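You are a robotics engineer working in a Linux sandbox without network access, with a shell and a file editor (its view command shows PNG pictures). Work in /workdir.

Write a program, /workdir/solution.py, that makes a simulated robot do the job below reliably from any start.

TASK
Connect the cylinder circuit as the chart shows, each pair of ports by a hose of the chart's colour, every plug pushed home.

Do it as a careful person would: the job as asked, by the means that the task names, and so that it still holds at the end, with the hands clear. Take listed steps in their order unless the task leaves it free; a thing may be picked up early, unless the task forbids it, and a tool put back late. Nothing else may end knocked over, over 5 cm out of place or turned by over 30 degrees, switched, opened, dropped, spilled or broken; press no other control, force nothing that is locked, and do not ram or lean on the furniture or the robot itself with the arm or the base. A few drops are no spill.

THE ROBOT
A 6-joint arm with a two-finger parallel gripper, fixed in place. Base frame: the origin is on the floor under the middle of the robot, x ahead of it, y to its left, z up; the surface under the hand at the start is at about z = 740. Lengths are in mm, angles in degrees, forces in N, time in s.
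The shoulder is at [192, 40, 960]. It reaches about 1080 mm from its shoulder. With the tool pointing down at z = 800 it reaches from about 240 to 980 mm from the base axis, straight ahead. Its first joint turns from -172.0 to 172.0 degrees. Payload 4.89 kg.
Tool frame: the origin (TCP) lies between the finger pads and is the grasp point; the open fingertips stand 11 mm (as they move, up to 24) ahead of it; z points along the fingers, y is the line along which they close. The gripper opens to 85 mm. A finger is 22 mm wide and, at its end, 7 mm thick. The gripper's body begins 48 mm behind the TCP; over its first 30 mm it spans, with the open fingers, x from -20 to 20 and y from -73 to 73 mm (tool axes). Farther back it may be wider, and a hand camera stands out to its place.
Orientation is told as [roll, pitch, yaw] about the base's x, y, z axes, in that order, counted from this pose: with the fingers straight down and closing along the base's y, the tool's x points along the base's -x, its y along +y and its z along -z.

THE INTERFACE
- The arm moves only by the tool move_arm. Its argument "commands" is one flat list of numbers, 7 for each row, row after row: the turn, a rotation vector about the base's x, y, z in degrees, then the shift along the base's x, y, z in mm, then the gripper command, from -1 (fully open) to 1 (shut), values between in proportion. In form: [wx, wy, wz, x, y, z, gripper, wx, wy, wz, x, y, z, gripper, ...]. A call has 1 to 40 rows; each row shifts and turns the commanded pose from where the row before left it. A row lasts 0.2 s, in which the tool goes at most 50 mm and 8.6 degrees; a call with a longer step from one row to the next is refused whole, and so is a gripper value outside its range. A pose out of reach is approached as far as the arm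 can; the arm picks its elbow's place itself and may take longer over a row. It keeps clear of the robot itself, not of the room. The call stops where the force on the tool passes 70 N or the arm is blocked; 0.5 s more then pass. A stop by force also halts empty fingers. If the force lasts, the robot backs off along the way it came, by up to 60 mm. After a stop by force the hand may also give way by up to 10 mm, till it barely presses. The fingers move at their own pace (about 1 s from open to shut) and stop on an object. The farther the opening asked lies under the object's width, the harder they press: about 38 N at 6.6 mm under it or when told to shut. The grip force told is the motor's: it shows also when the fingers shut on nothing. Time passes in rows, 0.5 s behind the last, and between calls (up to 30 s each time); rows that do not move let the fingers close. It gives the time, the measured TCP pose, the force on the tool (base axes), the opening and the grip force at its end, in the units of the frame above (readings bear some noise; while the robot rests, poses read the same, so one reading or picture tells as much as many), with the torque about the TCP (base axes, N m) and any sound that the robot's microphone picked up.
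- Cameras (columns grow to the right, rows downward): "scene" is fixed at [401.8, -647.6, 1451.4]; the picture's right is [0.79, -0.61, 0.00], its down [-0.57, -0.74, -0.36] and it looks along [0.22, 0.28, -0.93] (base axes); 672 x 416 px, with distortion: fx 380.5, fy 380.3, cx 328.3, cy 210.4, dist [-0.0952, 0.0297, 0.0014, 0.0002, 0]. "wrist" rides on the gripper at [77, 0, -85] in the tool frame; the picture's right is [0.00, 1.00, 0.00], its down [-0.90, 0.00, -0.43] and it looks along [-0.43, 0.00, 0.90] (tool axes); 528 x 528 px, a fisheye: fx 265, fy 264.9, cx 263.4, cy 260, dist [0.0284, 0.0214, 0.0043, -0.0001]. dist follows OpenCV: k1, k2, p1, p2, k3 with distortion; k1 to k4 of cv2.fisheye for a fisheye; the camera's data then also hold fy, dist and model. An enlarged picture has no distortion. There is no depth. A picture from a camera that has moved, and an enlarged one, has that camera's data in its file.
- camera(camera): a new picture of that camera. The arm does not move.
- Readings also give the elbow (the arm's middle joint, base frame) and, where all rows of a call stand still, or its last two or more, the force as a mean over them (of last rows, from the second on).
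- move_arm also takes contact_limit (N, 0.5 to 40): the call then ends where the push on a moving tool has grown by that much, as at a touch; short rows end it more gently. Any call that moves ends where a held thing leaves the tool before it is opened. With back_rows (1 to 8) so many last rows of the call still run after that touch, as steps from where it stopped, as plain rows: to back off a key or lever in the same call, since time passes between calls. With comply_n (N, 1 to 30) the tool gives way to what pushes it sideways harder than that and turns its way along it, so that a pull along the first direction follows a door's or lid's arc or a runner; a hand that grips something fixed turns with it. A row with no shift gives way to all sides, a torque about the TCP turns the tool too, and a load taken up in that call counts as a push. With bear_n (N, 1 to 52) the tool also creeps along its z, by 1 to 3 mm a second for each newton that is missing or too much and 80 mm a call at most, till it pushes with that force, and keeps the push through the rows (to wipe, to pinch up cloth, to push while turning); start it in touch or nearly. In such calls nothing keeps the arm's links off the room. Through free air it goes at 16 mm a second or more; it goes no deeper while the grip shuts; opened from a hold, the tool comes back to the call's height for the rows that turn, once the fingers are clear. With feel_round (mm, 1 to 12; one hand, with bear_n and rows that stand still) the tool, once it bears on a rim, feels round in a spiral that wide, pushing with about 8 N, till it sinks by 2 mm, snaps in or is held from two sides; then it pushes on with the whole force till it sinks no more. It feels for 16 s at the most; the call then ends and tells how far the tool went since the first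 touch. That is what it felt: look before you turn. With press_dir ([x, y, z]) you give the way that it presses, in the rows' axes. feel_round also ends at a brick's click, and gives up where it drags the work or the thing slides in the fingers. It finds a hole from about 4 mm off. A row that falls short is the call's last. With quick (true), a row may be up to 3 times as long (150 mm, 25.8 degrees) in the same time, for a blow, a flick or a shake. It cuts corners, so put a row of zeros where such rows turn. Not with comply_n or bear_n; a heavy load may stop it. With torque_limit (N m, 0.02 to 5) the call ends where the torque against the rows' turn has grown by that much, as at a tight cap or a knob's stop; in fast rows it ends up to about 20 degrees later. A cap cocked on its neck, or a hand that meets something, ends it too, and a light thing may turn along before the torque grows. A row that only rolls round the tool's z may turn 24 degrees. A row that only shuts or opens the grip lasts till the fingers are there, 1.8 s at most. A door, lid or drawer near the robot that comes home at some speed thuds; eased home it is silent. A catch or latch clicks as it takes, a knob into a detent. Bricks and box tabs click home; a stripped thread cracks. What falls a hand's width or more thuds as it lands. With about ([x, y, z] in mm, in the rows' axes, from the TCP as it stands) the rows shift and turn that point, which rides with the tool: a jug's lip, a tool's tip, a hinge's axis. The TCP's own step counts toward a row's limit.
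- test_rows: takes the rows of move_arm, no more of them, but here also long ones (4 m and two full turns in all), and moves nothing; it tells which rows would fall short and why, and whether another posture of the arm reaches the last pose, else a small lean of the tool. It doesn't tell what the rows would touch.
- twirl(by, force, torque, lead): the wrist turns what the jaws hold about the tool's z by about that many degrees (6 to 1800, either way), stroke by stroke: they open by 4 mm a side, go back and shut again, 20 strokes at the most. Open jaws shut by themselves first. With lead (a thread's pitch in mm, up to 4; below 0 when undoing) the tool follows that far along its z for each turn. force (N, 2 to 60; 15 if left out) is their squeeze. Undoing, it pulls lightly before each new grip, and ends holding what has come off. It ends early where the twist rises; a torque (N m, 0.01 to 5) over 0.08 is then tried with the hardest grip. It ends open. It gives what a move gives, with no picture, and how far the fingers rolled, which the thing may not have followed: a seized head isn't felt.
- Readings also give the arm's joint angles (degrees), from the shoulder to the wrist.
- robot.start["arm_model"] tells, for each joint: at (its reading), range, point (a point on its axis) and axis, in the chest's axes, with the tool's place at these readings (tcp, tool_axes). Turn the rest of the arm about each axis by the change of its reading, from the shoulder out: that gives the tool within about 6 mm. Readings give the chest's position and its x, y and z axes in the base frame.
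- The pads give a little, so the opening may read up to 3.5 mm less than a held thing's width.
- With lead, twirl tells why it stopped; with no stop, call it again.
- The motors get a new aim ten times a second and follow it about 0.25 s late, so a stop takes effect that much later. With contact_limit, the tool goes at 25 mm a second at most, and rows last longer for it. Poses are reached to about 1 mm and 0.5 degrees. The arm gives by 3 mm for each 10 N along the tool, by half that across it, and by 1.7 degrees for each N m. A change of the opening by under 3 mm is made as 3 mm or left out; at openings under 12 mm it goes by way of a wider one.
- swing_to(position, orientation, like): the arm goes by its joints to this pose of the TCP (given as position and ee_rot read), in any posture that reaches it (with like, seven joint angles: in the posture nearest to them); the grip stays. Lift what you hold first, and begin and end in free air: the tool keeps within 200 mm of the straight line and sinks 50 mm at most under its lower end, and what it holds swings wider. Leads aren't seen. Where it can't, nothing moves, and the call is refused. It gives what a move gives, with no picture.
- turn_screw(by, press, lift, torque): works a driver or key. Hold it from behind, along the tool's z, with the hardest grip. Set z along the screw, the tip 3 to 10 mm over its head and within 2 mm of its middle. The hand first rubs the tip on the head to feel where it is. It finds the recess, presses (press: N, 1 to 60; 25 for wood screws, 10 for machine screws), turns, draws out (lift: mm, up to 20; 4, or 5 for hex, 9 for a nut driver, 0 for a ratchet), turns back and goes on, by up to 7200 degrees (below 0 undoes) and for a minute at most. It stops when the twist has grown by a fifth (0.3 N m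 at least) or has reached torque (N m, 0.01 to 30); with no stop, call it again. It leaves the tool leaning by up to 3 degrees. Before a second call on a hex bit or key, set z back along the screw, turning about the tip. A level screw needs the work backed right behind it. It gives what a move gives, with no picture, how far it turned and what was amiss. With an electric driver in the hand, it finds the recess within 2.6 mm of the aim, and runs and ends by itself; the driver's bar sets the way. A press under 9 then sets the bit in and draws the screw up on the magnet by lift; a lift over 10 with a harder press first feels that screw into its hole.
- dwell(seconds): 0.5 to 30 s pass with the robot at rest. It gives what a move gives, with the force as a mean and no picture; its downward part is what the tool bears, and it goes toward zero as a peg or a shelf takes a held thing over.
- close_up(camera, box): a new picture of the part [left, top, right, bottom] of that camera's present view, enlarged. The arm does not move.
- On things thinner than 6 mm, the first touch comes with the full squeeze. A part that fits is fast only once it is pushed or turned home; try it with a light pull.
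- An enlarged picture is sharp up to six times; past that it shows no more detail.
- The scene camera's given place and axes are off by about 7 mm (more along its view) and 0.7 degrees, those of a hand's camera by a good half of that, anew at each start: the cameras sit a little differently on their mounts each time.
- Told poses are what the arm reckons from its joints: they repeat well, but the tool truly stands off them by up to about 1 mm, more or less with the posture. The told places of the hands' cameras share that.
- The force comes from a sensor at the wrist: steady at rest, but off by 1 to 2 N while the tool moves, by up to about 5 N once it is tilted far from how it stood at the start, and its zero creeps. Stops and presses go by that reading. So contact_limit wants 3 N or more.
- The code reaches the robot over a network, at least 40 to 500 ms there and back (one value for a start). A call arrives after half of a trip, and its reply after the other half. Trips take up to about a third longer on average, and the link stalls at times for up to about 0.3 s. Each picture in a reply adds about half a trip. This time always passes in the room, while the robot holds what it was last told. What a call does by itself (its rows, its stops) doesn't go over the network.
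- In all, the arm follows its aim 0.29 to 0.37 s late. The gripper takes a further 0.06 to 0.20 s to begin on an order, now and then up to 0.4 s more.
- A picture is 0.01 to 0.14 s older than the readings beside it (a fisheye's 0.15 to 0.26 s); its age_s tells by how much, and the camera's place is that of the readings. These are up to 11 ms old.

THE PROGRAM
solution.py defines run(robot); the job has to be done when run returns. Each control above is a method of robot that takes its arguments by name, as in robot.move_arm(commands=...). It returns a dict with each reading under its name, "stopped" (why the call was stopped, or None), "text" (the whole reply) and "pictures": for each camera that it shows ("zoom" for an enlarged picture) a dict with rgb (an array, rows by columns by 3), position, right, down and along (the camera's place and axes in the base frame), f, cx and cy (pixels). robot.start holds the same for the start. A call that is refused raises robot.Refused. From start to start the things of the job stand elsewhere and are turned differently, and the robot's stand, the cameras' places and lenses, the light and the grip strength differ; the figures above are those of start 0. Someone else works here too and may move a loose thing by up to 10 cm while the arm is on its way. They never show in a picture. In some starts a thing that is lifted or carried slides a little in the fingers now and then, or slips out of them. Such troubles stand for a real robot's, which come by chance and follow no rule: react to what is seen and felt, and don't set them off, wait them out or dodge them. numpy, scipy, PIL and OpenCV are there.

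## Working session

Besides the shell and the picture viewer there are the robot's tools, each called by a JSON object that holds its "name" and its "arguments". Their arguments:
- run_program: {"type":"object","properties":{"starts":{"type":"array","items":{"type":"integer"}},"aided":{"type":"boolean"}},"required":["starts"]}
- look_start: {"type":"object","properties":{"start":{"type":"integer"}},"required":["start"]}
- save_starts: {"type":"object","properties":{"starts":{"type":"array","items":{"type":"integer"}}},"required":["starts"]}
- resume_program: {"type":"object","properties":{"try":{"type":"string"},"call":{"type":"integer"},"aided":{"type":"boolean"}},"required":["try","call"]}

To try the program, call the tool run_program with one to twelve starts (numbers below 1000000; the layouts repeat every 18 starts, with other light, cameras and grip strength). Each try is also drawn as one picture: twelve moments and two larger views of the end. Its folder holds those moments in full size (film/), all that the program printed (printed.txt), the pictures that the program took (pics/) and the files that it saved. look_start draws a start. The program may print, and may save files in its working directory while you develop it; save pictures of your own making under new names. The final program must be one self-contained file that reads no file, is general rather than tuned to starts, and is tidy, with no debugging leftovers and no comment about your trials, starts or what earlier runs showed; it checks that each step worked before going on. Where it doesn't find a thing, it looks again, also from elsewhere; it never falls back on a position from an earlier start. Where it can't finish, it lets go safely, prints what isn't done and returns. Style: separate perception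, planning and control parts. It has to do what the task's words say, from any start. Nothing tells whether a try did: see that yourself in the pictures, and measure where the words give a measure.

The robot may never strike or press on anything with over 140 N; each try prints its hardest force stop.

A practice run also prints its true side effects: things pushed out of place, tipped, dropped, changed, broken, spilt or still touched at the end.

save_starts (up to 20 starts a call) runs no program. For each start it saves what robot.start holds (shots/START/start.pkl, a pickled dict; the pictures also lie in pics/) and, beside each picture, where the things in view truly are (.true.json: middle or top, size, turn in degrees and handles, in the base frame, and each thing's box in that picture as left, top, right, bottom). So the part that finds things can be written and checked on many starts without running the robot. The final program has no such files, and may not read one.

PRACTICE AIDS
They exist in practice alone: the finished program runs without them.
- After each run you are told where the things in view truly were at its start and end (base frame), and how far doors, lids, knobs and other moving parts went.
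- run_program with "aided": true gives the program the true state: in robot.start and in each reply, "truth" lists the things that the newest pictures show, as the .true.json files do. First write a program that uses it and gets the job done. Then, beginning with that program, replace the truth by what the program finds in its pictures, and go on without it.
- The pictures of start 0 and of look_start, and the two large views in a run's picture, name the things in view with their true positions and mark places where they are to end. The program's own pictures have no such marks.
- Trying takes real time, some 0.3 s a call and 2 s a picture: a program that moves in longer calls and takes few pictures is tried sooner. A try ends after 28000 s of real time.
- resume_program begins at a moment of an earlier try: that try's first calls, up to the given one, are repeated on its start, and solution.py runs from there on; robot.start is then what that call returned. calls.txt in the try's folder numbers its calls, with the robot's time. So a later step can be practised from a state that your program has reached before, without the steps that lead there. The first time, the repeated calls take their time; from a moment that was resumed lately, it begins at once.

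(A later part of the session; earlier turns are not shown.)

```bash
cd /workdir && cat src/27_hand.py src/40_control.py
```

```text
def plug_edges():
    """A plug's edges as seen from its side (along, towards the camera, across), and their normals."""
    rims = [(26, 2.0, 50, 6), (25, 3.0, 50, 4), (13, 7.0, 60, 10), (-12, 7.0, 45, 2), (-13, 4.5, 60, 10),
            (-21, 2.5, 50, 8)]
    points = []
    for along, radius, spread, count in rims:
        angles = np.radians(np.linspace(-spread, spread, count))
        points += [(along, radius * np.cos(a), radius * np.sin(a), 1, 0, 0) for a in angles]
    for (first, last), radii, count in (((14.5, 24.5), (3, 3), 6), ((-11, 12), (7, 7), 6), ((-14, -20), (4.3, 3.2), 3)):
        for along, radius in np.linspace((first, radii[0]), (last, radii[1]), count):
            points += [(along, radius ** 2 / 125, side * radius, 0, 0, 1) for side in (-1, 1)]
    return np.array(points).reshape(-1, 2, 3)


PLUG_EDGES = plug_edges()
SEATED_EDGES = PLUG_EDGES[PLUG_EDGES[:, 0, 0] <= BODY_HALF]


def edge_score(view, centres, axes, blur, edges=PLUG_EDGES):
    """From 0 to 1, how sharp a view is across the edges of plugs at trial places."""
    if ("smooth", blur) not in view.cache:
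        view.cache["smooth", blur] = cv2.GaussianBlur(np.sqrt(view.rgb + 6), (0, 0), blur * view.scale(view.target))
    across = unit(np.cross(axes, view.origin - centres))
    frames = np.stack([axes, np.cross(across, axes), across], 1)
    inner, outer = (view.sample(view.cache["smooth", blur], centres[:, None] + (edges[:, 0] + shift) @ frames)
                    for shift in (-blur * edges[:, 1], blur * edges[:, 1]))
    step = np.linalg.norm(inner - outer, axis=2)
    return np.mean(step / (step + 1.4), 1)


def sharpen(plug, views):
    """Move a roughly fitted plug on to its edges, which shadows do not blur as they do its outline."""
    rng, shape = np.random.default_rng(0), (600, 3)
    centres, axes = plug.centre, plug.axis
    for spread, blur in ((1.4, 0.7), (1.0, 0.5), (0.7, 0.5), (0.5, 0.35), (0.35, 0.35), (0.25, 0.25), (0.18, 0.25)):
        centres = np.resize(centres, shape) + rng.normal(size=shape) * spread
        axes = unit(np.resize(axes, shape) + rng.normal(size=shape) * spread * 0.057)
        elite = np.argsort(-sum(edge_score(view, centres, axes, blur) for view in views))[:20]
        centres, axes = centres[elite], axes[elite]
    plug.centre, plug.axis = centres[:10].mean(0), unit(axes[:10].mean(0))


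def fit_height(plug, views):
    """How far over its place at home a port's plug stands, and a score."""
    heights = np.arange(-2, 12, 0.25)
    centres, axes = plug.centre + np.outer(heights, UP), np.tile(-UP, (len(heights), 1))
    scores = np.mean([edge_score(view, centres, axes, 0.5, SEATED_EDGES) for view in views], 0)
    return heights[scores.argmax()], scores.max()


def fit_held(view, centre, lean):
    """The tip (tool frame) and lean of a held plug from its edges, near an expected hold; and a score."""
    pos, rot, _ = view.hand
    axis = np.array([np.sin(np.radians(lean)), 0, np.cos(np.radians(lean))])
    moves = np.array([axis, np.cross((0, 1, 0), axis), (0, 1, 0)])

    def placed(trials):
        tilt, skew = np.radians(lean + trials[:, 3]), np.radians(trials[:, 4])
        return centre + trials[:, :3] @ moves, unit(np.stack([np.sin(tilt), skew, np.cos(tilt)], 1))

    def score(trials, blur):
        centres, axes = placed(trials)
        return edge_score(view, centres @ rot.T + pos, axes @ rot.T, blur)

    def best_of(trials, blur, count):
        prior = 0.004 * np.log1p((trials / (3.0, 1.5, 0.6, 3.0, 2.0)) ** 2).sum(1)
        return trials[np.argsort(prior - score(trials, blur))[:count]]

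    rng = np.random.default_rng(0)
    trials = lattice(np.arange(-10, 10.1, 0.3), np.arange(-6, 6.1, 1.5), [0], np.arange(-25, 26, 5), [0])
    trials = best_of(trials, 0.3, 100)[:, None] + lattice([0], [0], np.arange(-1, 1.1, 0.25), [0], np.arange(-5, 6))
    trials = best_of(trials.reshape(-1, 5), 0.2, 40)
    sight = moves @ ((view.origin - pos) @ rot - centre)
    for spread in (1.0, 0.8, 0.6, 0.5, 0.4, 0.3, 0.2, 0.2):
        steps = rng.normal(size=(1200, 5)) * spread * (0.2, 1.0, 0.15, 2.5, 0.7)
        steps[:, 0] += steps[:, 1] * sight[0] / sight[1]
        trials = best_of(np.repeat(trials, 30, axis=0) + steps, 0.2 if spread > 0.6 else 0.12, 40)
    best = trials[:10].mean(0, keepdims=True)
    centres, axes = placed(best)
    return centres[0] + TIP_END * axes[0], lean + best[0, 3], float(score(best, 0.12)[0])


# =============================================================================
# Control
# =============================================================================

GIVE, SIDE_GIVE = 0.3, 0.15       # mm that the arm yields for each N along and across a plug


class Setback(Exception):
    """A step did not work out; the job looks again and goes on."""


class Arm:
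    """The robot's motions, with its latest readings."""

    def __init__(self, robot):
        self.robot = robot
        self.grip = -1.0
        self.sounds = []
        self.note(robot.start)

    def note(self, reply):
        self.pos, self.rot = np.array(reply["position"], float), tool_rotation(reply["ee_rot"])
        self.force, self.gap = np.array(reply["wrist_force"], float), reply["finger_gap"]
        self.stopped = reply["stopped"]

    def call(self, control, **arguments):
        try:
            reply = getattr(self.robot, control)(**arguments)
        except self.robot.Refused as refusal:
            raise Setback(f"the robot refused: {refusal}") from None
        if reply.get("heard"):
            self.sounds.append(str(reply["heard"]))
        return reply

    def heard(self, sound, since):
        return any(sound in entry for entry in self.sounds[since:])

    @property
    def pose(self):
        return self.pos, self.rot

    def point(self, local):
        return self.pos + self.rot @ local

    def send(self, steps, rest=0, **options):
        """Run rows of turn and shift, then `rest` still ones; gives whether all of them ran."""
        steps = np.vstack([np.reshape(steps, (-1, 6)), np.zeros((rest, 6))])
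        rows = np.c_[steps, np.full(len(steps), self.grip)]
        for first in range(0, len(rows), 40):
            self.note(self.call("move_arm", commands=rows[first:first + 40].round(3).ravel().tolist(), **options))
            if self.stopped:
                return False
        return True

    def follow(self, pos, rot, rest=1, **options):
        pos, rot = np.vstack([self.pos, pos]), np.concatenate([self.rot[None], rot])
        turns = Rotation.from_matrix(rot[1:] @ np.swapaxes(rot[:-1], 1, 2)).as_rotvec(degrees=True)
        steps = np.hstack([turns, np.diff(pos, axis=0)])
        parts = np.ceil(np.linalg.norm(steps.reshape(-1, 2, 3), axis=2) / (8.4, 49)).max(1).clip(1).astype(int)
        return self.send(np.repeat(steps / parts[:, None], parts, axis=0), rest, **options)

    def straight(self, pos, rot=None, step=15.0, **options):
        """Go in a line to a pose, at most `step` in a row."""
        turning = Rotation.from_matrix((self.rot if rot is None else rot) @ self.rot.T).as_rotvec(degrees=True)
        count = int(max(np.linalg.norm(pos - self.pos) / step, np.linalg.norm(turning) / 5)) + 1
        return self.send(np.tile(np.r_[turning, pos - self.pos] / count, (count, 1)), **options)

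    def shift(self, by, step=15.0, **options):
        return self.straight(self.pos + by, None, step, **options)

    def open(self, gap):
        grip = 1 - 2 * gap / FULL_GAP
        if grip != self.grip:
            self.grip = grip
            self.send([], rest=1)

    def swing(self, pos, rot, joints):
        self.note(self.call("swing_to", position=pos.tolist(), orientation=tool_angles(rot).tolist(),
                            like=np.insert(joints, 2, 0).tolist()))

    def picture(self, camera, box=None):
        if box is None:
            return self.call("camera", camera=camera)["pictures"][camera]
        return self.call("close_up", camera=camera, box=box)["pictures"]["zoom"]


class Hands:
    """Planned motions: travel, pick up, carry, push home, let go."""

    def __init__(self, arm, planner):
        self.arm, self.planner = arm, planner
        self.hold = None
        self.misses = []              # by how much the ports lay off their aim: ahead and aside

    def move(self, pos, rot):
        """Follow a path, feeling the way wherever hoses may stand; turn back if the hand is held up."""
        arm, start = self.arm, self.arm.pose
        among = self.planner.headroom(pos, rot, arm.gap) < 0
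        for rows in np.split(np.arange(len(pos)), np.flatnonzero(np.diff(among)) + 1):
            guard = {"contact_limit": 12} if among[rows[0]] else {}
            if not arm.follow(pos[rows], rot[rows], rest=2 if rows[-1] == len(pos) - 1 else 0, **guard):
                arm.send([], rest=4)
                break
        self.check_held()
        turned = Rotation.from_matrix(rot @ arm.rot.T).magnitude()
        off = np.linalg.norm(pos - arm.pos, axis=1) + 1.5 * np.degrees(turned)
        if off[-1] > 9:
            back = np.arange(off.argmin())[::-1]
            arm.follow(np.vstack([pos[back], start[0]]), np.concatenate([rot[back], start[1][None]]), contact_limit=25)
            raise Setback("the arm was held up")

    def travel(self, pos, rot):
        """Bring the empty hand to a pose."""
        arm, planner = self.arm, self.planner
        path = planner.travel(arm.pose, (pos, rot), arm.gap)
        if path is None:
            safe = planner.terrain.board.table + 350
            arm.shift(max(safe - arm.pos[2], 0) * UP, 40)
            middle = planner.kinematics.base + 520 * unit((pos - planner.kinematics.base) * (1, 1, 0))
            middle[2] = safe + 50
            upright = tool_rotation([0, 0, heading(middle - planner.kinematics.base)])
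            arm.swing(middle, upright, planner.kinematics.solve(middle, upright)[0])
            path = planner.travel(arm.pose, (pos, rot), arm.gap)
        if path is None:
            raise Setback("there is no way for the hand")
        self.move(*path)

    def take(self, grasp):
        """From above a plug: go down, shut the fingers and lift."""
        arm = self.arm
        clear = arm.straight(grasp.pos + 9 * grasp.way, grasp.rot, 5, contact_limit=6)
        if not (clear and arm.straight(grasp.pos, grasp.rot, 1.5, contact_limit=4)):
            if (arm.pos - grasp.pos) @ grasp.way > 3:
                raise Setback("something is in the fingers' way")
            arm.shift(0.8 * grasp.way)
        arm.open(0)
        if not grasp.hold.gaps[0] < arm.gap < grasp.hold.gaps[1]:
            raise Setback("the fingers did not shut on the plug alone")
        self.hold = replace(grasp.hold, centre=grasp.hold.centre + (grasp.pos - arm.pos) @ arm.rot * (1, 0, 1))
        arm.straight(grasp.above, grasp.rot, 5, rest=2, contact_limit=25)
        self.check_held()

    def check_held(self):
        if self.hold is not None and self.arm.gap < self.hold.gaps[0]:
            if self.arm.gap < 1.5:
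                self.hold = None
            raise Setback("the plug slipped out")

    def carry(self, options, tether, clutter):
        """Take the held plug to the first of the poses that it can get to; gives that pose."""
        for _, pos, rot in options[:12]:
            path = self.planner.carry(self.arm.pose, (pos, rot), self.hold, tether, clutter)
            if path is not None:
                self.move(*path)
                return pos, rot
        raise Setback("there is no way to carry the plug")

    def push_home(self, mouth, offsets):
        """Try the held plug's tip at offsets from a port's mouth; where it sinks in, push until it snaps."""
        arm, tip = self.arm, self.hold.tip
        side = unit(arm.rot @ self.hold.side * (1, 1, 0))
        rot = self.hold.pose(mouth, -UP, side)[1]
        plane = np.array([side, rot[:, 1]])
        usual = np.median(self.misses[-5:], axis=0) if self.misses else 0
        self.brush(mouth - rot @ tip + 2.5 * UP, rot)
        for offset in offsets:
            aim = mouth + np.add(offset, usual) @ plane - rot @ tip
            arm.straight(aim + 7 * UP, rot, 9, rest=2, contact_limit=8)
            self.check_held()
            free = arm.force
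            arm.straight(aim - 7 * UP, rot, 1.5, rest=2, contact_limit=12)
            entered = mouth[2] - arm.point(tip)[2] > 2.8
            miss = plane @ (arm.point(tip) - mouth + SIDE_GIVE * (arm.force - free))
            if entered and self.press(mouth, side, free):
                self.misses.append(miss)
                return True
            arm.shift((max(mouth[2] - arm.point(tip)[2], 0) + GIVE * max(arm.force[2] - free[2], 0) + 5) * UP, 5)
            if entered:
                break
        return False

    def brush(self, pos, rot):
        """If the hand waits to one side of a pose, come down there and sweep through it, pushing hoses away."""
        aside = (self.arm.pos - pos) * (1, 1, 0)
        if np.linalg.norm(aside) > 10 and self.arm.straight(pos + aside, rot, 5, contact_limit=6):
            self.arm.straight(pos - OVERRUN * aside, rot, 3, contact_limit=5)

    def press(self, mouth, side, free):
        """Push a plug that has entered its port, giving way sideways so that it does not bind."""
        arm, since = self.arm, len(self.arm.sounds)

        def to_go():
            return HOME_DEPTH - (mouth[2] - arm.point(self.hold.tip)[2])

        def ease():
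            return SIDE_GIVE * (arm.force - free) * (1, 1, 0)

        arm.shift(ease() - 0.7 * side - (to_go() + 2) * UP, 1.5, contact_limit=18)
        for _ in range(8):
            if arm.heard("snap", since) or arm.force[2] - free[2] > 30 or to_go() < -2.5:
                break
            arm.shift(ease() - 1.6 * UP, rest=2)
        if arm.heard("snap", since):
            arm.shift(ease() + GIVE * max(arm.force[2] - free[2] - 3, 0) * UP)
        return arm.heard("snap", since)

    def put_down(self, tether, clutter):
        """Lay the held plug on the table, where it is easy to take."""
        pos, rot = self.carry(self.planner.resting_places(self.hold, self.arm.pose, tether, clutter), tether, clutter)
        self.arm.straight(pos - (APPROACH - 10) * UP, rot, 5, contact_limit=6)
        self.arm.straight(pos - APPROACH * UP, rot, 2, contact_limit=4)

    def lower(self):
        """Bring the held plug down as far as there is room, wherever it is."""
        arm, terrain = self.arm, self.planner.terrain
        arm.shift(max(60 - terrain.from_edge(arm.pos), 0) * terrain.board.axes[:, 1], contact_limit=10)
        drops = np.arange(4, 600, 4.0)
        pos, rot = arm.pos - np.outer(drops, UP), np.tile(arm.rot, (len(drops), 1, 1))
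        tip = pos + arm.rot @ self.hold.tip
        free = (self.planner.room(pos, rot, RELEASE_GAP) > 1) & (tip[:, 2] > terrain.height(tip, 3) + 6)
        arm.shift(-4 * np.cumprod(free).sum() * UP, contact_limit=5)

    def let_go(self, clutter):
        """Open, draw the fingers off, and rise from among the hoses."""
        arm = self.arm
        arm.open(max(RELEASE_GAP, arm.gap))
        self.hold = None
        arm.shift(self.planner.way_out(*arm.pose, arm.gap, clutter), contact_limit=5)
        for limit in (5, 5, 25):
            rise = 5 - self.planner.headroom(arm.pos, arm.rot, arm.gap)
            if rise < 5 or arm.shift(rise * UP, contact_limit=limit):
                break
            self.shed()

    def shed(self):
        """Slacken a hose that hangs on the hand, and point the fingers down so that it slides off."""
        arm = self.arm
        upright = tool_rotation([0, 0, tool_angles(arm.rot)[2]])
        pos = arm.pos - 12 * UP
        if self.planner.room(np.array([pos, pos]), np.array([arm.rot, upright]), arm.gap).min() > 0:
            arm.shift(-12 * UP, contact_limit=8)
            arm.straight(pos, upright, contact_limit=10)
```

```bash
cd /workdir && cat src/45_eyes.py src/50_job.py
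```

```text
class Eyes:
    """Takes the hand camera to where it is needed and finds things with it."""

    def __init__(self, hands):
        self.hands, self.arm, self.planner = hands, hands.arm, hands.planner
        first = self.arm.robot.start["pictures"]["wrist"]
        self.lens = View(moved(first, -self.arm.pos @ self.arm.rot, self.arm.rot.T))    # in the tool frame
        self.mount, self.balance = np.zeros(6), None

    @property
    def terrain(self):
        return self.planner.terrain

    def snap(self, target, radius=None):
        """A picture from where the hand is: all the camera sees, or a close-up round a target."""
        arm, box = self.arm, None
        if radius is not None:
            seen = (target - arm.pos) @ arm.rot
            half = int(max(self.lens.focal[0] * radius / np.linalg.norm(seen - self.lens.origin), 44))
            half = min(half, 150)
            x, y = np.clip(self.lens.project(seen), half, (self.lens.width - half, self.lens.height - half))
            box = [int(x) - half, int(y) - half, int(x) + half, int(y) + half]
        picture = dict(arm.picture("wrist", box), **{key: self.lens.picture[key] for key in CAMERA_KEYS})
        return View(moved(picture, *arm.pose), self.mount, self.balance, target, (*arm.pose, arm.gap))

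    def views(self, target, radius, wishes, distance, facing=None):
        """Pictures of a place from about the wished directions."""
        views = []
        for pose in self.planner.viewpoints(target, wishes, distance, self.arm.pose, facing):
            try:
                self.hands.travel(*pose)
            except Setback:
                continue
            views.append(self.snap(target, radius))
        return views

    def slants(self, tilt, bearings):
        """Rays tilted from straight down, by their headings in the board's frame."""
        return [level(self.terrain.board.yaw + b) * np.tan(np.radians(tilt)) - UP for b in bearings]

    def find_board(self):
        """Locate the board, and calibrate the camera's mount on its ports."""
        board = self.rough_board()
        self.planner.terrain = Terrain(board, (-200, 0))
        for view in self.views(board.world((0, -20, 0)), None, [-UP], 380):
            board = align_ports(view, spot_board(view) or board)
            self.planner.terrain = Terrain(board, find_front_edge(view, board))
        middle = board.world((0, 10, 0))
        views = self.views(middle, 150, [-UP] + self.slants(38, [180]), 290, board.yaw + 180)
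        views += self.views(middle, 150, self.slants(38, [90]), 290, board.yaw + 90)
        views += self.views(middle, 150, self.slants(38, [0]) + [-UP], 290, board.yaw)
        seen = [sight_ports(view, align_ports(view, board)) for view in views]
        if sum(len(ports) > 3 for ports in seen) < 3:
            raise Setback("the board's ports are not found")
        for _ in range(2):
            board, self.mount, miss = calibrate(views, seen, board, self.mount)
            seen = [sight_ports(view, board, 2.0) for view in views]
        if miss > 0.6:
            raise Setback("the board's ports do not fit")
        self.terrain.board, self.terrain.maps = board, {}
        self.balance = grey_balance(views[0], board)

    def rough_board(self):
        arm, kinematics = self.arm, self.planner.kinematics
        for camera in ("scene", "wrist"):
            board = spot_board(View(arm.picture(camera)))
            if board is not None:
                return board
        for bearing in (-40, 0, -80, 40, 80):
            pos = kinematics.base * (1, 1, 0) + 560 * level(bearing) + (TABLE_GUESS + 400) * UP
            rot = tool_rotation([0, 0, bearing])
            arm.swing(pos, rot, kinematics.solve(pos, rot)[0])
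            board = spot_board(View(arm.picture("wrist"))) or spot_board(View(arm.picture("scene")))
            if board is not None:
                return board
        raise Setback("the board is not found")

    def find_chart(self):
        """Locate the chart and read it, till two pictures agree on its hoses."""
        board, charts = self.terrain.board, []
        for u, bearing in ((0, 90), (0, 70), (0, 110), (-120, 90), (120, 90), (0, 90)):
            for view in self.views(board.world((u, 270, 60)), 205, self.slants(44, [bearing]), 420):
                charts += filter(None, [read_chart(view, board.table)])
            if charts:
                self.terrain.chart, self.terrain.maps = max(charts[::-1], key=lambda chart: len(chart.links)), {}
                if sum(chart.links == self.terrain.chart.links for chart in charts) > 1:
                    break
        if not charts:
            raise Setback("the chart is not found")
        return self.terrain.chart.links

    def survey(self, target, radius, turned=0):
        views = self.views(target, radius, self.slants(24, np.array([90, 210, 330]) + turned), 200 + radius)
        return Sight(views, self.terrain).survey() if len(views) > 1 else []

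    def inspect(self, plug):
        """Fit a plug anew in close-ups from above and from both sides; gives those views."""
        across = np.cross(UP, unit(plug.axis * (1, 1, 0) + (1e-3, 0, 0)))
        views = self.views(plug.centre, 50, [across - UP, -across - UP], 300)
        self.refit(plug, views)
        return views

    def refit(self, plug, views):
        fitted = Sight(views, self.terrain).fit_body(plug.colour, plug.centre, plug.axis) if views else None
        if fitted is None or fitted.score < 0.4:
            raise Setback("the plug is not where it was")
        plug.centre, plug.axis, plug.score = fitted.centre, fitted.axis, fitted.score
        sharpen(plug, views)

    def check_hold(self):
        """Measure how the plug really sits in the fingers."""
        hold = self.hands.hold
        tip, lean, score = fit_held(self.snap(self.arm.point(hold.centre + 2 * hold.axis), 29), hold.centre, hold.lean)
        if score > 0.3:
            hold.lean = lean
            hold.centre = tip - TIP_END * hold.axis

    def find_mouth(self, port):
        """Where a port is, seen from just over it if nothing hides it."""
        mouth = self.terrain.board.port(port)
        ring = find_ring(self.snap(mouth, 22), mouth, 2.5)
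        return mouth if ring is None else ring

    def overview(self):
        """The ports whose mouths can be seen, and the views that show them."""
        board = self.terrain.board
        views = self.views(board.world((0, 10, 0)), 185, self.slants(22, (90, 210, 330)), 390)
        return {port for view in views for port in sight_ports(view, board, 2.0)}, views

    def seat_height(self, port, views):
        """How far a port's plug is from home, by a closer look if the views leave a doubt; None if it is out."""
        plug = self.terrain.seated_plug(port)
        height, score = fit_height(plug, views)
        if height > 1.0 or score < 0.35:
            views = self.views(plug.centre, 40, self.slants(44, (30, 150, 270)), 300)
            if any(port in sight_ports(view, self.terrain.board, 2.0) for view in views):
                return None
            if len(views) > 1:
                height = fit_height(plug, views)[0]
        return height


# =============================================================================
# The job
# =============================================================================

PROBES = (((0, 0), (1.6, 0), (-1.6, 0)),
          ((0, 0), (0.8, 1.4), (-0.8, -1.4), (-0.8, 1.4), (0.8, -1.4), (3, 0), (-3, 0)))
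PROUD = 1.7                       # a plug that stands higher than this is not home
PATIENCE = 7                      # steps on one link before the others get their turn


class Job:
    def __init__(self, robot):
        self.arm = Arm(robot)
        self.planner = Planner(Kinematics(robot.start), None)
        self.hands = Hands(self.arm, self.planner)
        self.eyes = Eyes(self.hands)
        self.links = []               # (port, port, colour)
        self.lying = {}               # link -> its hose as last seen, as clutter
        self.heights = {}             # port -> how far its plug was seen to be from home
        self.steps = Counter()        # link -> the steps taken on it
        self.stuck = Counter()        # link -> those since one of its plugs last went in
        self.reviewed = 0             # the sounds up to here are dealt with

    @property
    def terrain(self):
        return self.planner.terrain

    def run(self):
        try:
            self.arm.open(RELEASE_GAP)
            persist(self.eyes.find_board)
            self.links = working_order(persist(self.eyes.find_chart))
            self.planner.pairs = {a: b for link in self.links for a, b in (link[:2], link[1::-1])}
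            self.take_stock([(-300, 40), (300, 40)])
            while self.missing() and min(self.steps[link] for link in self.missing()) < 3 * PATIENCE:
                self.advance(min(self.missing(), key=lambda link: self.steps[link] // PATIENCE))
        except Setback as setback:
            print(f"Not done: {setback}.")
        for a, b, colour in self.missing():
            print(f"Not done: the {colour} hose from {a} to {b}.")

    def missing(self):
        return [link for link in self.links if len(self.done(link)) < 2 or self.proud(link)]

    def done(self, link):
        return [port for port in link[:2] if port in self.terrain.seated]

    def proud(self, link):
        return [port for port in self.done(link) if self.heights.get(port, 0) > PROUD]

    def daring(self, link):
        """How far to stray from the best plans, which grows as they fail."""
        return int(np.clip(self.steps[link] - len(self.done(link)) - 2, 0, 5))

    def others(self, link, plugs=()):
        """The clutter of all hoses but a link's own, with that of some plugs just seen."""
        return merged([clutter_of(plugs), *(rows for other, rows in self.lying.items() if other != link)])

    def around(self, link, plugs, plug):
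        """The clutter round a plug that is to be taken: what was just seen, and the other links' loops."""
        loops = (rows for other, rows in self.lying.items() if other != link and self.done(other))
        return merged([clutter_of(plugs, plug), *loops])

    def advance(self, link):
        """Take the next step on a link."""
        self.steps[link] += 1
        self.stuck[link] += 1
        try:
            if not self.done(link):
                self.first_end(link)
            elif len(self.done(link)) == 2:
                self.reseat(link, self.proud(link)[0])
            elif self.stuck[link] % 4:
                self.second_end(link)
            else:
                self.lay_anew(link)
        except Setback as setback:
            self.recover(setback)
        self.hands.let_go(self.others(link))
        if len(self.done(link)) == 2 or self.arm.heard("pop", self.reviewed):
            self.review()

    def recover(self, setback):
        if self.hands.hold is not None:
            self.hands.lower()

    def review(self):
        """Look the board over: which plugs have come out again or are not home, and how the hoses stand."""
        if self.arm.heard("pop", self.reviewed) or not self.missing():
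            self.heights = {}
        self.reviewed = len(self.arm.sounds)
        open_ports, views = self.eyes.overview()
        if len(views) < 2:
            return
        for port in list(self.terrain.seated):
            if port not in open_ports and port not in self.heights:
                self.heights[port] = self.eyes.seat_height(port, views)
            if port in open_ports or self.heights[port] is None:
                self.terrain.seat(port, None)
        plugs = {plug.port: plug for plug in Sight(views, self.terrain).survey()}
        for link in self.links:
            if self.done(link):
                self.lying[link] = hose_of(*(plugs[port] for port in self.done(link)))

    def take_stock(self, places):
        """Share the hoses that lie about out among the links that are not begun."""
        board, found = self.terrain.board, []
        for u, v in places:
            found += [plug for plug in self.eyes.survey(board.world((u, v, -45)), 240) if is_free(plug)]
        hoses = []
        for plug in sorted(found, key=lambda plug: -plug.sureness):
            rows = hose_of(plug)
            if all(plug.colour != other.colour or off_clutter(plug.centre, known) > 10 for other, known in hoses):
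                hoses.append((plug, rows))
        self.lying.update(share_out(board, [link for link in self.links if not self.done(link)], hoses))

    def find_hose(self, link):
        """All plugs seen round a link's hose, and that hose's own."""
        colour = link[2]
        if link not in self.lying:
            self.take_stock([(u, v) for u in (-300, 300) for v in (-60, 160)] + [(0, 0)])
        if link not in self.lying:
            raise Setback(f"no {colour} hose is found")
        target = middle(self.lying.pop(link))
        plugs = self.eyes.survey(target, 170, 40 * self.daring(link))
        doubt = any(other[2] == colour and len(self.done(other)) == 1 for other in self.links)
        ends = [p for p in plugs if p.colour == colour and is_free(p) and (p.partner or not doubt)]
        if not ends:
            raise Setback(f"the {colour} hose is not where it was")
        plug = min(ends, key=lambda p: np.linalg.norm(middle(hose_of(p)) - target) + 30 * (p.partner is None))
        self.lying[link] = hose_of(plug)
        return plugs, list(filter(None, (plug, plug.partner)))

    def find_loose_end(self, link):
        """All plugs seen round a half-connected hose, and its loose one."""
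        port, again = self.done(link)[0], (self.stuck[link] - 1) % 4
        target = self.terrain.board.port(port)
        if link in self.lying:
            known = self.lying[link][:, :3]
            spread = (known - target) * (1, 1, 0)
            target = target + spread[np.linalg.norm(spread, axis=1).argmax()] * 0.6 - 20 * UP
        plugs = self.eyes.survey(target, 170 + 35 * again, 40 * again)
        seated = next((p for p in plugs if p.port == port), None)
        if seated is not None and seated.partner is not None and not seated.partner.port:
            self.lying[link] = hose_of(seated)
            return plugs, seated.partner
        if seated is not None and len(seated.hose) > 20:
            strays = [p for p in plugs if p.colour == link[2] and not (p.port or p.partner)]
            self.lying[link] = hose_of(seated, *(p for p in strays if np.linalg.norm(p.centre - seated.centre) < TETHER))
        raise Setback(f"the other end of the {link[2]} hose is not found")

    def first_end(self, link):
        """Take a free hose by one plug and lay it from a port, or else move that plug somewhere handier."""
        planner, daring = self.planner, self.daring(link)
        plugs, ends = self.find_hose(link)
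        others = self.others(link, [p for p in plugs if p not in ends])

        def effort(end):
            grasps = planner.grasps(end, PUSH_HOLDS, self.around(link, plugs, end), daring)
            reach = np.linalg.norm(end.centre - planner.kinematics.base)
            uncrossed = TRACE_STEP * np.argmax(np.r_[off_clutter(end.hose[:, :2], others) < 6, True])
            risk = 2 * ramp(self.terrain.from_edge(end.centre), 90, 30) + 12 * ramp(uncrossed, 160, 50)
            return risk + (grasps[0].cost if grasps else reach / 80)

        plug = (min if self.stuck[link] % 3 else max)(ends, key=effort)
        views = self.eyes.inspect(plug)
        clutter, tether = self.around(link, plugs, plug), other_end(plug)
        direct = planner.first_grasp(plug, link[:2], clutter, others, daring)
        self.pick(link, plug, direct or planner.relocation(plug, tether, clutter, others, daring), views)
        if not (direct and self.lay(link, others)):
            self.put_down(link, tether, others)

    def second_end(self, link):
        """Take a half-connected hose's loose plug to its port, or else move it somewhere handier."""
        planner, daring = self.planner, self.daring(link)
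        plugs, plug = self.find_loose_end(link)
        port = self.planner.pairs[self.done(link)[0]]
        views = self.eyes.inspect(plug)
        others = self.others(link, [p for p in plugs if p not in (plug, plug.partner)])
        clutter, tether = self.around(link, plugs, plug), other_end(plug)
        direct = planner.second_grasp(plug, port, tether, clutter, others, daring)
        self.pick(link, plug, direct or planner.relocation(plug, tether, clutter, others, daring), views)
        if not (direct and self.plug_in(link, port, tether, others)):
            self.put_down(link, tether, others)

    def lay_anew(self, link):
        """Draw a half-connected hose's seated plug out again and lay the hose out afresh."""
        port, others, daring = self.done(link)[0], self.others(link), self.daring(link)
        self.draw_out(link, port, lambda plug, clutter: self.planner.first_grasp(plug, link[:2], clutter, others, daring))
        if not self.lay(link, others):
            self.put_down(link, self.terrain.board.port(port), others)

    def reseat(self, link, port):
        """Draw out a plug that something keeps from going home, and put it in again from the side."""
        others, daring = self.others(link), self.daring(link)
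        tether = self.terrain.seated_plug(self.planner.pairs[port]).at(-CONE_END)
        self.draw_out(link, port,
                      lambda plug, clutter: self.planner.second_grasp(plug, port, tether, clutter, others, daring))
        if not self.plug_in(link, port, tether, others, wary=True):
            self.put_down(link, tether, others)

    def draw_out(self, link, port, plan):
        """Take a port's plug with the grasp that `plan` finds for it among the clutter."""
        plug, own = self.terrain.seated_plug(port), self.lying.get(link, merged([]))
        plug.centre += self.heights.get(port, 0) * UP
        clutter = merged([own[np.linalg.norm(own[:, :3] - plug.centre, axis=1) > 45], self.others(link)])
        self.terrain.seat(port, None)
        try:
            self.pick(link, plug, plan(plug, clutter), None)
        except Setback:
            if self.hands.hold is None:
                self.terrain.seat(port, plug.colour)
            raise
        self.reviewed = len(self.arm.sounds)

    def pick(self, link, plug, grasp, views):
        """Go to a plug, see once more where it is, take it and see how it is held."""
        if grasp is None:
            raise Setback("the plug cannot be gripped")
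        self.arm.open(grasp.gap)
        self.hands.travel(grasp.above, grasp.rot)
        if views is not None and not grasp.hold.by_hose:
            expected = plug.centre
            self.eyes.refit(plug, views + [self.eyes.snap(plug.centre, 35)])
            grasp.pos = grasp.pos + plug.centre - expected
        self.hands.take(grasp)
        if grasp.hold.pushable:
            self.eyes.check_hold()

    def lay(self, link, clutter):
        """Lay the held hose out from one of its ports and plug it in there; gives False if there is no way."""
        hold = self.hands.hold
        plan = hold.pushable and self.planner.laying(self.arm.pose, hold, link[:2], clutter, self.daring(link))
        if not plan:
            return False
        port, spot, path = plan
        self.lying.pop(link, None)
        self.hands.move(*path)
        self.lying[link] = hose_between(self.terrain.board.port(port), spot)
        if not self.plug_in(link, port, spot, clutter, there=True):
            self.put_down(link, spot, clutter)
        return True

    def plug_in(self, link, port, tether, clutter, there=False, wary=False):
        """Bring the held plug to a port, unless it is there, and push it home; gives whether it snapped in."""
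        arm, hands, eyes = self.arm, self.hands, self.eyes
        for offsets in PROBES:
            if not there:
                options = self.planner.insertions(hands.hold, port, tether, clutter, arm.pose, wary)
                if not (hands.hold.pushable and options):
                    break
                hands.carry(options, tether, clutter)
            eyes.check_hold()
            if hands.hold.pushable and hands.push_home(eyes.find_mouth(port), offsets):
                self.terrain.seat(port, link[2])
                self.heights.pop(port, None)
                self.stuck[link] = 0
                return True
            there, wary = False, True
        return False

    def put_down(self, link, tether, clutter):
        self.hands.put_down(tether, clutter)
        self.lying[link] = hose_between(tether, self.arm.pos)


def persist(step, times=3):
    """The result of a step that may take more than one go."""
    for _ in range(times - 1):
        try:
            return step()
        except Setback:
            continue
    return step()


def is_free(plug):
    return not plug.port and not (plug.partner and plug.partner.port)


def other_end(plug):
    return plug.partner.at(-CONE_END) if plug.partner else plug.at(-80)


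def hose_of(*plugs):
    """The clutter of one hose, from one or both of its plugs."""
    ends = np.array([[*plug.at(-CONE_END), HOSE_RADIUS] for plug in plugs])
    return merged([ends, clutter_of([*plugs, *(p.partner for p in plugs if p.partner and not p.partner.port)])])


def hose_between(start, end):
    return np.c_[np.linspace(start, end, 40), np.full(40, HOSE_RADIUS)]


def middle(clutter):
    return (clutter[:, :3].min(0) + clutter[:, :3].max(0)) / 2


def working_order(links):
    """The links that reach the middle of the board before the others, each lot from the back to the front."""
    def rank(link):
        ports = np.array([PORTS[port] for port in link[:2]])
        return np.abs(ports[:, 0]).min() > 40, -ports[:, 1].sum()

    return sorted(links, key=rank)


def share_out(board, links, hoses):
    """For each link a hose of its colour, so that all in all they lie near their ports."""
    cost = np.array([[np.sum((middle(rows) - (board.port(a) + board.port(b)) / 2) ** 2)
                      + 1e5 * (plug.partner is None) + 1e7 * (plug.colour != colour)
                      for plug, rows in hoses] for a, b, colour in links]).reshape(len(links), len(hoses))
    return {links[i]: hoses[j][1] for i, j in zip(*linear_sum_assignment(cost)) if cost[i, j] < 1e7}


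def run(robot):
    Job(robot).run()
```

```bash
cd /workdir && cat dev/debug.py dev/build.py dev/lib.py dev/t_land.py dev/ov dev/lg; ls runs
```

```text
# ---- development logger ----
import pickle, time, traceback, functools
np.set_printoptions(precision=1, suppress=True, linewidth=200)
class D: link=None; ff=0; calls=0; pics=0; t=0; job=None; truth=None; rec=[]; cpu=time.process_time()
def log(*a):
    with open('log.txt','a') as f: print('%4d %4.0f'%(D.calls,D.t),*a,file=f)
def loc(p):
    return D.job.terrain.board.local(p).round(1)
def pl(p):
    b=D.job.terrain.board
    return '%s%s h%d e%d s%.2f%s'%(p.colour[:3],loc(p.centre),wrap(heading(p.axis)-b.yaw),np.degrees(np.arcsin(p.axis[2])),p.score,'' if not p.partner else ' L%.2f%s'%(p.sureness,'>'+p.partner.port if p.partner.port else ''))
def tr(c):
    t=[x for x in (D.truth or []) if 'plug' in x['name'] and np.linalg.norm(np.array(x['centre'])-c)<12]
    if not t: return ''
    x=min(t,key=lambda x:np.linalg.norm(np.array(x['centre'])-c))
    return 'TRUE-est %s yaw %s tilt %s'%((np.array(x['centre'])-c)@D.job.terrain.board.axes,x.get('yaw'),x.get('tilt'))
class Spy:
    def __init__(s,r): s.r=r; s.start=r.start; s.Refused=r.Refused
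    def __getattr__(s,n):
        def f(**k):
            D.calls+=1; r=getattr(s.r,n)(**k); D.t=r.get('t',D.t)
            D.ff=r.get('finger_force',D.ff)
            if r.get('truth'): D.truth=r['truth']
            if r.get('heard'): log('   HEARD',r['heard'])
            if r.get('stopped') and not ('changed by as much' in r['stopped'] and getattr(D,'trace',0)): log('   STOP',n,k.get('contact_limit'),r['stopped'][:90],r.get('wrist_force'))
            if getattr(D,'trace',0) and 'position' in r:
                h=D.job.hands.hold
                log('     ',(r['position']+tool_rotation(r['ee_rot'])@h.tip-D.ref)@D.ax,np.array(r['wrist_force'])@D.ax,r['finger_gap'],'stop' if r['stopped'] else '')
            return r
        return f
def hook(cls,name,after=None,before=None):
    f=getattr(cls,name)
    @functools.wraps(f)
    def g(self,*a,**k):
        if before: before(self,*a,**k)
        r=f(self,*a,**k)
        if after: after(self,r,*a,**k)
        return r
    setattr(cls,name,g)
def keep(tag,**k):
    D.rec.append(dict(tag=tag,call=D.calls,**k))
def vd(v):
    p=dict(v.picture); p['rgb']=cv2.imencode('.png',np.asarray(p['rgb'],np.uint8))[1]
    return dict(pic=p,target=v.target,hand=v.hand)
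def _snap(e,v,target,radius=None):
    T=e.terrain
    keep('view',view=vd(v),radius=radius,mount=e.mount,balance=e.balance,terrain=(T.board.origin,T.board.yaw,T.front_edge,None if T.chart is None else (T.chart.origin,T.chart.yaw),dict(T.seated)),
         hold=None if e.hands.hold is None else dict(e.hands.hold.__dict__),truth=D.truth)
hook(Eyes,'snap',_snap)
hook(Eyes,'find_board',lambda e,r:log('board',e.terrain.board,e.mount.round(2),e.terrain.front_edge))
hook(Eyes,'find_chart',lambda e,r:log('chart',len(r),loc(e.terrain.chart.origin)))
def _sur(e,r,target,*a,**k):
    log('survey',loc(target),'|'.join(pl(p) for p in r if not p.port and (D.link is None or p.colour==D.link[2]))); keep('survey',plugs=[(p.colour,p.centre,p.axis,p.score,p.port,p.hose,None if p.partner is None else r.index(p.partner)) for p in r])
hook(Eyes,'survey',_sur)
hook(Eyes,'refit',lambda e,r,p,v:log('  fit',len(v),pl(p),tr(p.at(2.5))))
hook(Job,'advance',before=lambda j,l:(D.link!=l and log('=====',l),setattr(D,'link',l)))
hook(Job,'recover',before=lambda j,s:log('SETBACK',s))
def _take(h,g):
    log('  BY HOSE'*g.hold.by_hose,'  take lean %d back %d gap %d cost %.1f'%(g.hold.lean,g.hold.backwards,g.gap,g.cost),'rpy',tool_angles(g.rot),'q',h.planner.kinematics.solve(g.pos,g.rot)[0])
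hook(Hands,'take',lambda h,r,g:log('  held',h.arm.gap,D.ff,h.hold.centre-g.hold.centre),_take)
def _push(h,m,o):
    s=unit(h.arm.rot@h.hold.side*(1,1,0)); b=D.job.terrain.board; n=min(PORTS,key=lambda n:np.linalg.norm(b.port(n)-m)); y=np.cross(s,UP)
    log('  push',n,'h',int(wrap(heading(s)-b.yaw)),'from',((h.arm.point(h.hold.tip)-m)@b.axes)[:2].round(),'ring-model',np.array([(m-b.port(n))@s,(m-b.port(n))@y]),tr(h.arm.point(h.hold.centre+2.5*h.hold.axis))); D.trace=1; D.ref=m; D.ax=np.array([s,y,UP]).T
_fh=fit_held
def fit_held(v,c,l):
    t,l2,s=_fh(v,c,l); H=Hold(c,l); d=t-H.tip; log('  hold lean %.1f'%l2,'dtip',np.array([d@H.axis,d@H.side,d[1]]),'s%.2f'%s); return t,l2,s
hook(Hands,'put_down',lambda h,r,*a:log('  PUT DOWN at',loc(h.arm.point(h.hold.centre))))
hook(Eyes,'overview',lambda e,r:log('review: unseen',[p for p in PORTS if p not in r[0] and p not in e.terrain.seated],'LOST',[p for p in r[0] if p in e.terrain.seated]))
def _rv(j,r):
    log('loops','|'.join('%s-%s n%d top%d'%(l[0][-2:],l[1][-2:],len(x),loc(x[:,:3])[:,2].max()) for l,x in j.lying.items() if j.done(l))); keep('lying',lying=dict(j.lying))
hook(Job,'review',_rv)
def _lay(p,r,start,hold,*a):
    if r and D.job.hands.hold is not None:
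        b=p.terrain.board; log('  LAY',r[0],'spot',loc(r[1]),'phi %d side %d'%(wrap(heading(r[1]-b.port(r[0]))-b.yaw),wrap(heading(r[2][1][-1]@hold.side)-b.yaw)),'rows',len(r[2][0]),'top %d'%(r[2][0][:,2].max()-b.table))
hook(Planner,'laying',_lay)
hook(Job,'reseat',before=lambda j,l,p:log('RESEAT',p))
_fhh=fit_height
def fit_height(p,v):
    r=_fhh(p,v)
    if r[0]>1 or r[1]<.35 or v[0].scale(p.centre)>2.5: log('  HEIGHT',p.port,len(v),'%.2f s%.2f'%r,'close' if v[0].scale(p.centre)>2.5 else '',tr(p.at(2.5)))
    return r
hook(Planner,'way_out',lambda p,r,pos,rot,*a:r@rot[:,2]>-RETREAT+.1 and log('  STEEP OUT',r))
hook(Job,'lay_anew',before=lambda *a:log('LAY ANEW'))
hook(Hands,'shed',before=lambda h:log('SHED',h.arm.force))
hook(Hands,'push_home',lambda *a:setattr(D,'trace',0),_push)
hook(Hands,'let_go',before=lambda h,c:setattr(D,'trace',0))
def run(robot):
    D.job=job=Job(Spy(robot))
    try: job.run()
    except BaseException:
        log(traceback.format_exc()); print(traceback.format_exc()[-600:])
    finally:
        log('END cpu %.0f'%(time.process_time()-D.cpu),'missing',job.missing()); pickle.dump(D.rec,open('rec.pkl','wb'))
#!/usr/bin/env python3
# build.py [debug] [extra files]: src/*.py -> solution.py
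import glob,sys
text=''.join(open(f).read() for f in sorted(glob.glob('/workdir/src/*.py')))
for a in sys.argv[1:]:
    text+='\n\n'+open('/workdir/dev/debug.py' if a=='debug' else a).read()
compile(text,'solution.py','exec')
open('/workdir/solution.py','w').write(text); print(len(text.splitlines()),'lines')
import glob,pickle,sys,time,os
for f in sorted(glob.glob('/workdir/src/*.py')): exec(compile(open(f).read(),f,'exec'))
def survey(s):
    d=pickle.load(open(f'/workdir/runs/007_start{s}/log.pkl','rb')); b=Board(*d['board']); return d['log'],b,d['mount']
def mont(ims,cols,size,out='/workdir/dev/o.png'):
    ims=[np.clip(i,0,255).astype(np.uint8) for i in ims]; ims=[np.dstack([i]*3) if i.ndim==2 else i for i in ims]
    ims=[cv2.resize(i,None,fx=size/i.shape[1],fy=size/i.shape[1],interpolation=cv2.INTER_AREA) for i in ims]
    h=max(i.shape[0] for i in ims); ims=[cv2.copyMakeBorder(i,0,h-i.shape[0],0,size-i.shape[1],0) for i in ims]
    while len(ims)%cols: ims.append(ims[0]*0)
    cv2.imwrite(out,np.vstack([np.hstack(ims[j:j+cols]) for j in range(0,len(ims),cols)])[:,:,::-1])
LINKS=[('P1','green 1','blue'),('P2','valve 1','blue'),('P3','red 1','blue'),('green 2','valve 14','yellow'),('red 2','valve 12','yellow'),('valve 4','A','black'),('valve 2','B','black')]
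STARTS=[0,1,2,4,7,8,12,17]
def draw(view,plugs):
    im=np.clip(view.rgb,0,255).astype(np.uint8).copy()
    for p in plugs:
        if p.hose is not None and len(p.hose):
            for q in view.project(p.hose): cv2.circle(im,tuple(np.clip(q,-999,999).astype(int)),1,(255,0,255) if p.partner else (255,128,0),-1)
        a,b=np.clip(view.project(p.at(np.array([-13.,25]))),-999,999).astype(int); cv2.arrowedLine(im,tuple(a),tuple(b),(0,255,0),1,tipLength=.2)
        cv2.putText(im,'%.2f'%p.score,tuple(b+[3,-5]),0,.4,(255,0,0))
    return im
np.set_printoptions(precision=2, suppress=True, linewidth=200)
def rec(run): return pickle.load(open(f'/workdir/runs/{run}/rec.pkl','rb'))
def rview(r):
    p=dict(r['view']['pic']); p['rgb']=cv2.imdecode(p['rgb'],cv2.IMREAD_UNCHANGED)
    return View(p,r['mount'],r['balance'],r['view']['target'],r['view']['hand'])
def rterrain(r):
    o,y,e,c,s=r['terrain']; T=Terrain(Board(o,y),e,None if c is None else Chart(*c)); T.seated=dict(s)
    if T.chart: T.chart.links=LINKS
    return T
def outline(im,v,c,a,col=(255,0,0)):
    e1=unit(np.cross(a,c-v.origin)); e2=np.cross(a,e1); t=np.radians(np.arange(0,360,15.))[:,None]
    for s,r in ((-13,7),(13,7),(25,3)):
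        for q in v.project(c+s*a+r*(np.cos(t)*e1+np.sin(t)*e2)): cv2.circle(im,tuple(np.clip(q,-999,999).astype(int)),1,col,-1)
    for sg in (-1,1):
        for q in v.project(c+np.arange(-13,14,4.)[:,None]*a+sg*7*e1): cv2.circle(im,tuple(np.clip(q,-999,999).astype(int)),1,col,-1)
    return im
def u8(v): return np.clip(v.rgb,0,255).astype(np.uint8).copy()
import re,sys,numpy as np
for run in sys.argv[1:]:
    L=open(f'/workdir/runs/{run}/log.txt').read().split('\n'); print(run)
    for i,l in enumerate(L):
        m=re.search(r'^ *(\d+).*LAY (.*) spot \[(.*)\] phi (-?\d+) side (-?\d+)',l)
        if not m: continue
        spot=np.array(m[3].split(),float); phi=int(m[4]); side=int(m[5]); out='  %4s %-8s %s phi %4d side-phi %4d:'%(m[1],m[2],spot[:2].round().astype(int),phi,(side-phi+180)%360-180)
        for k in L[i+1:]:
            if 'survey' in k:
                q=re.search(r'\[([^\]]*)\] h(-?\d+) e(-?\d+) s[\d.]+ L[\d.]+>'+m[2],k)
                if q:
                    c=np.array(q[1].split(),float); d=c-spot; a=np.radians(phi)
                    out+=' along %4d left %4d w %3d dh %4d e %3s'%(d[0]*np.cos(a)+d[1]*np.sin(a),-d[0]*np.sin(a)+d[1]*np.cos(a),c[2],(int(q[2])-phi+180)%360-180,q[3])
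                else: out+=' not found'
                break
        print(out)
#!/bin/bash
# overview of troubles in a run, one paragraph each
for r in "$@"; do echo "== $r"; grep -E "SETBACK|PUT|END|pop|Error|thud|SHED|HOSE|RESEAT|ANEW|LOST \['|=====" /workdir/runs/$r/log.txt | sed -E "s/^ *([0-9]+) +[0-9]+ +/\1 /; s/ +/ /g; s/SETBACK (the )?/!/; s/BY HOSE.*/TUG/; s/PUT DOWN.*/put/; s/HEARD //; s/^[0-9]+ ===== \('([^']*)', '([^']*)'.*/<\1-\2>/; s/valve /v/g; s/other end of the .* hose is not found/no-end/; s/plug cannot be gripped/no-grip/; s/something is in the fingers' way/in-way/; s/fingers did not shut on the plug alone/bad-gap/; s/review: unseen//; s/SHED.*/SHED/" | tr '\n' ';' | sed 's/;/; /g'; echo; done
#!/bin/bash
# lg run from to [width]
awk -v a=$2 -v b=$3 '$1>=a && $1<=b' /workdir/runs/$1/log.txt | grep -vE "HEARD snap$|^ *[0-9]+ +[0-9]+ +\[|  fit 2|hold lean" | sed -E 's/^ *([0-9]+) +[0-9]+ +/\1 /; s/ +/ /g; s/\[ /[/g; s/\.[0-9]? / /g; s/\.[0-9]?\]/]/g; s/ q \[.*//; s/ring-model.*//; s/TRUE-est/T/; s/: the force on the tool.*commanded pos//; s/move_arm//' | cut -c1-${4:-170}
002_start1
003_start0
004_start0
005_start0
006_start0
007_start0
007_start1
007_start12
007_start17
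007_start2
007_start4
007_start7
007_start8
008_start0
009_start0
009_start1
009_start12
009_start2
010_start1
010_start12
010_start17
010_start2
010_start4
010_start7
011_start2
012_start0
012_start12
012_start14
012_start17
012_start2
012_start3
012_start4
012_start5
012_start8
012_start9
013_start19
013_start22
013_start24
013_start25
013_start28
013_start29
013_start30
013_start31
013_start32
013_start33
013_start34
013_start35
```

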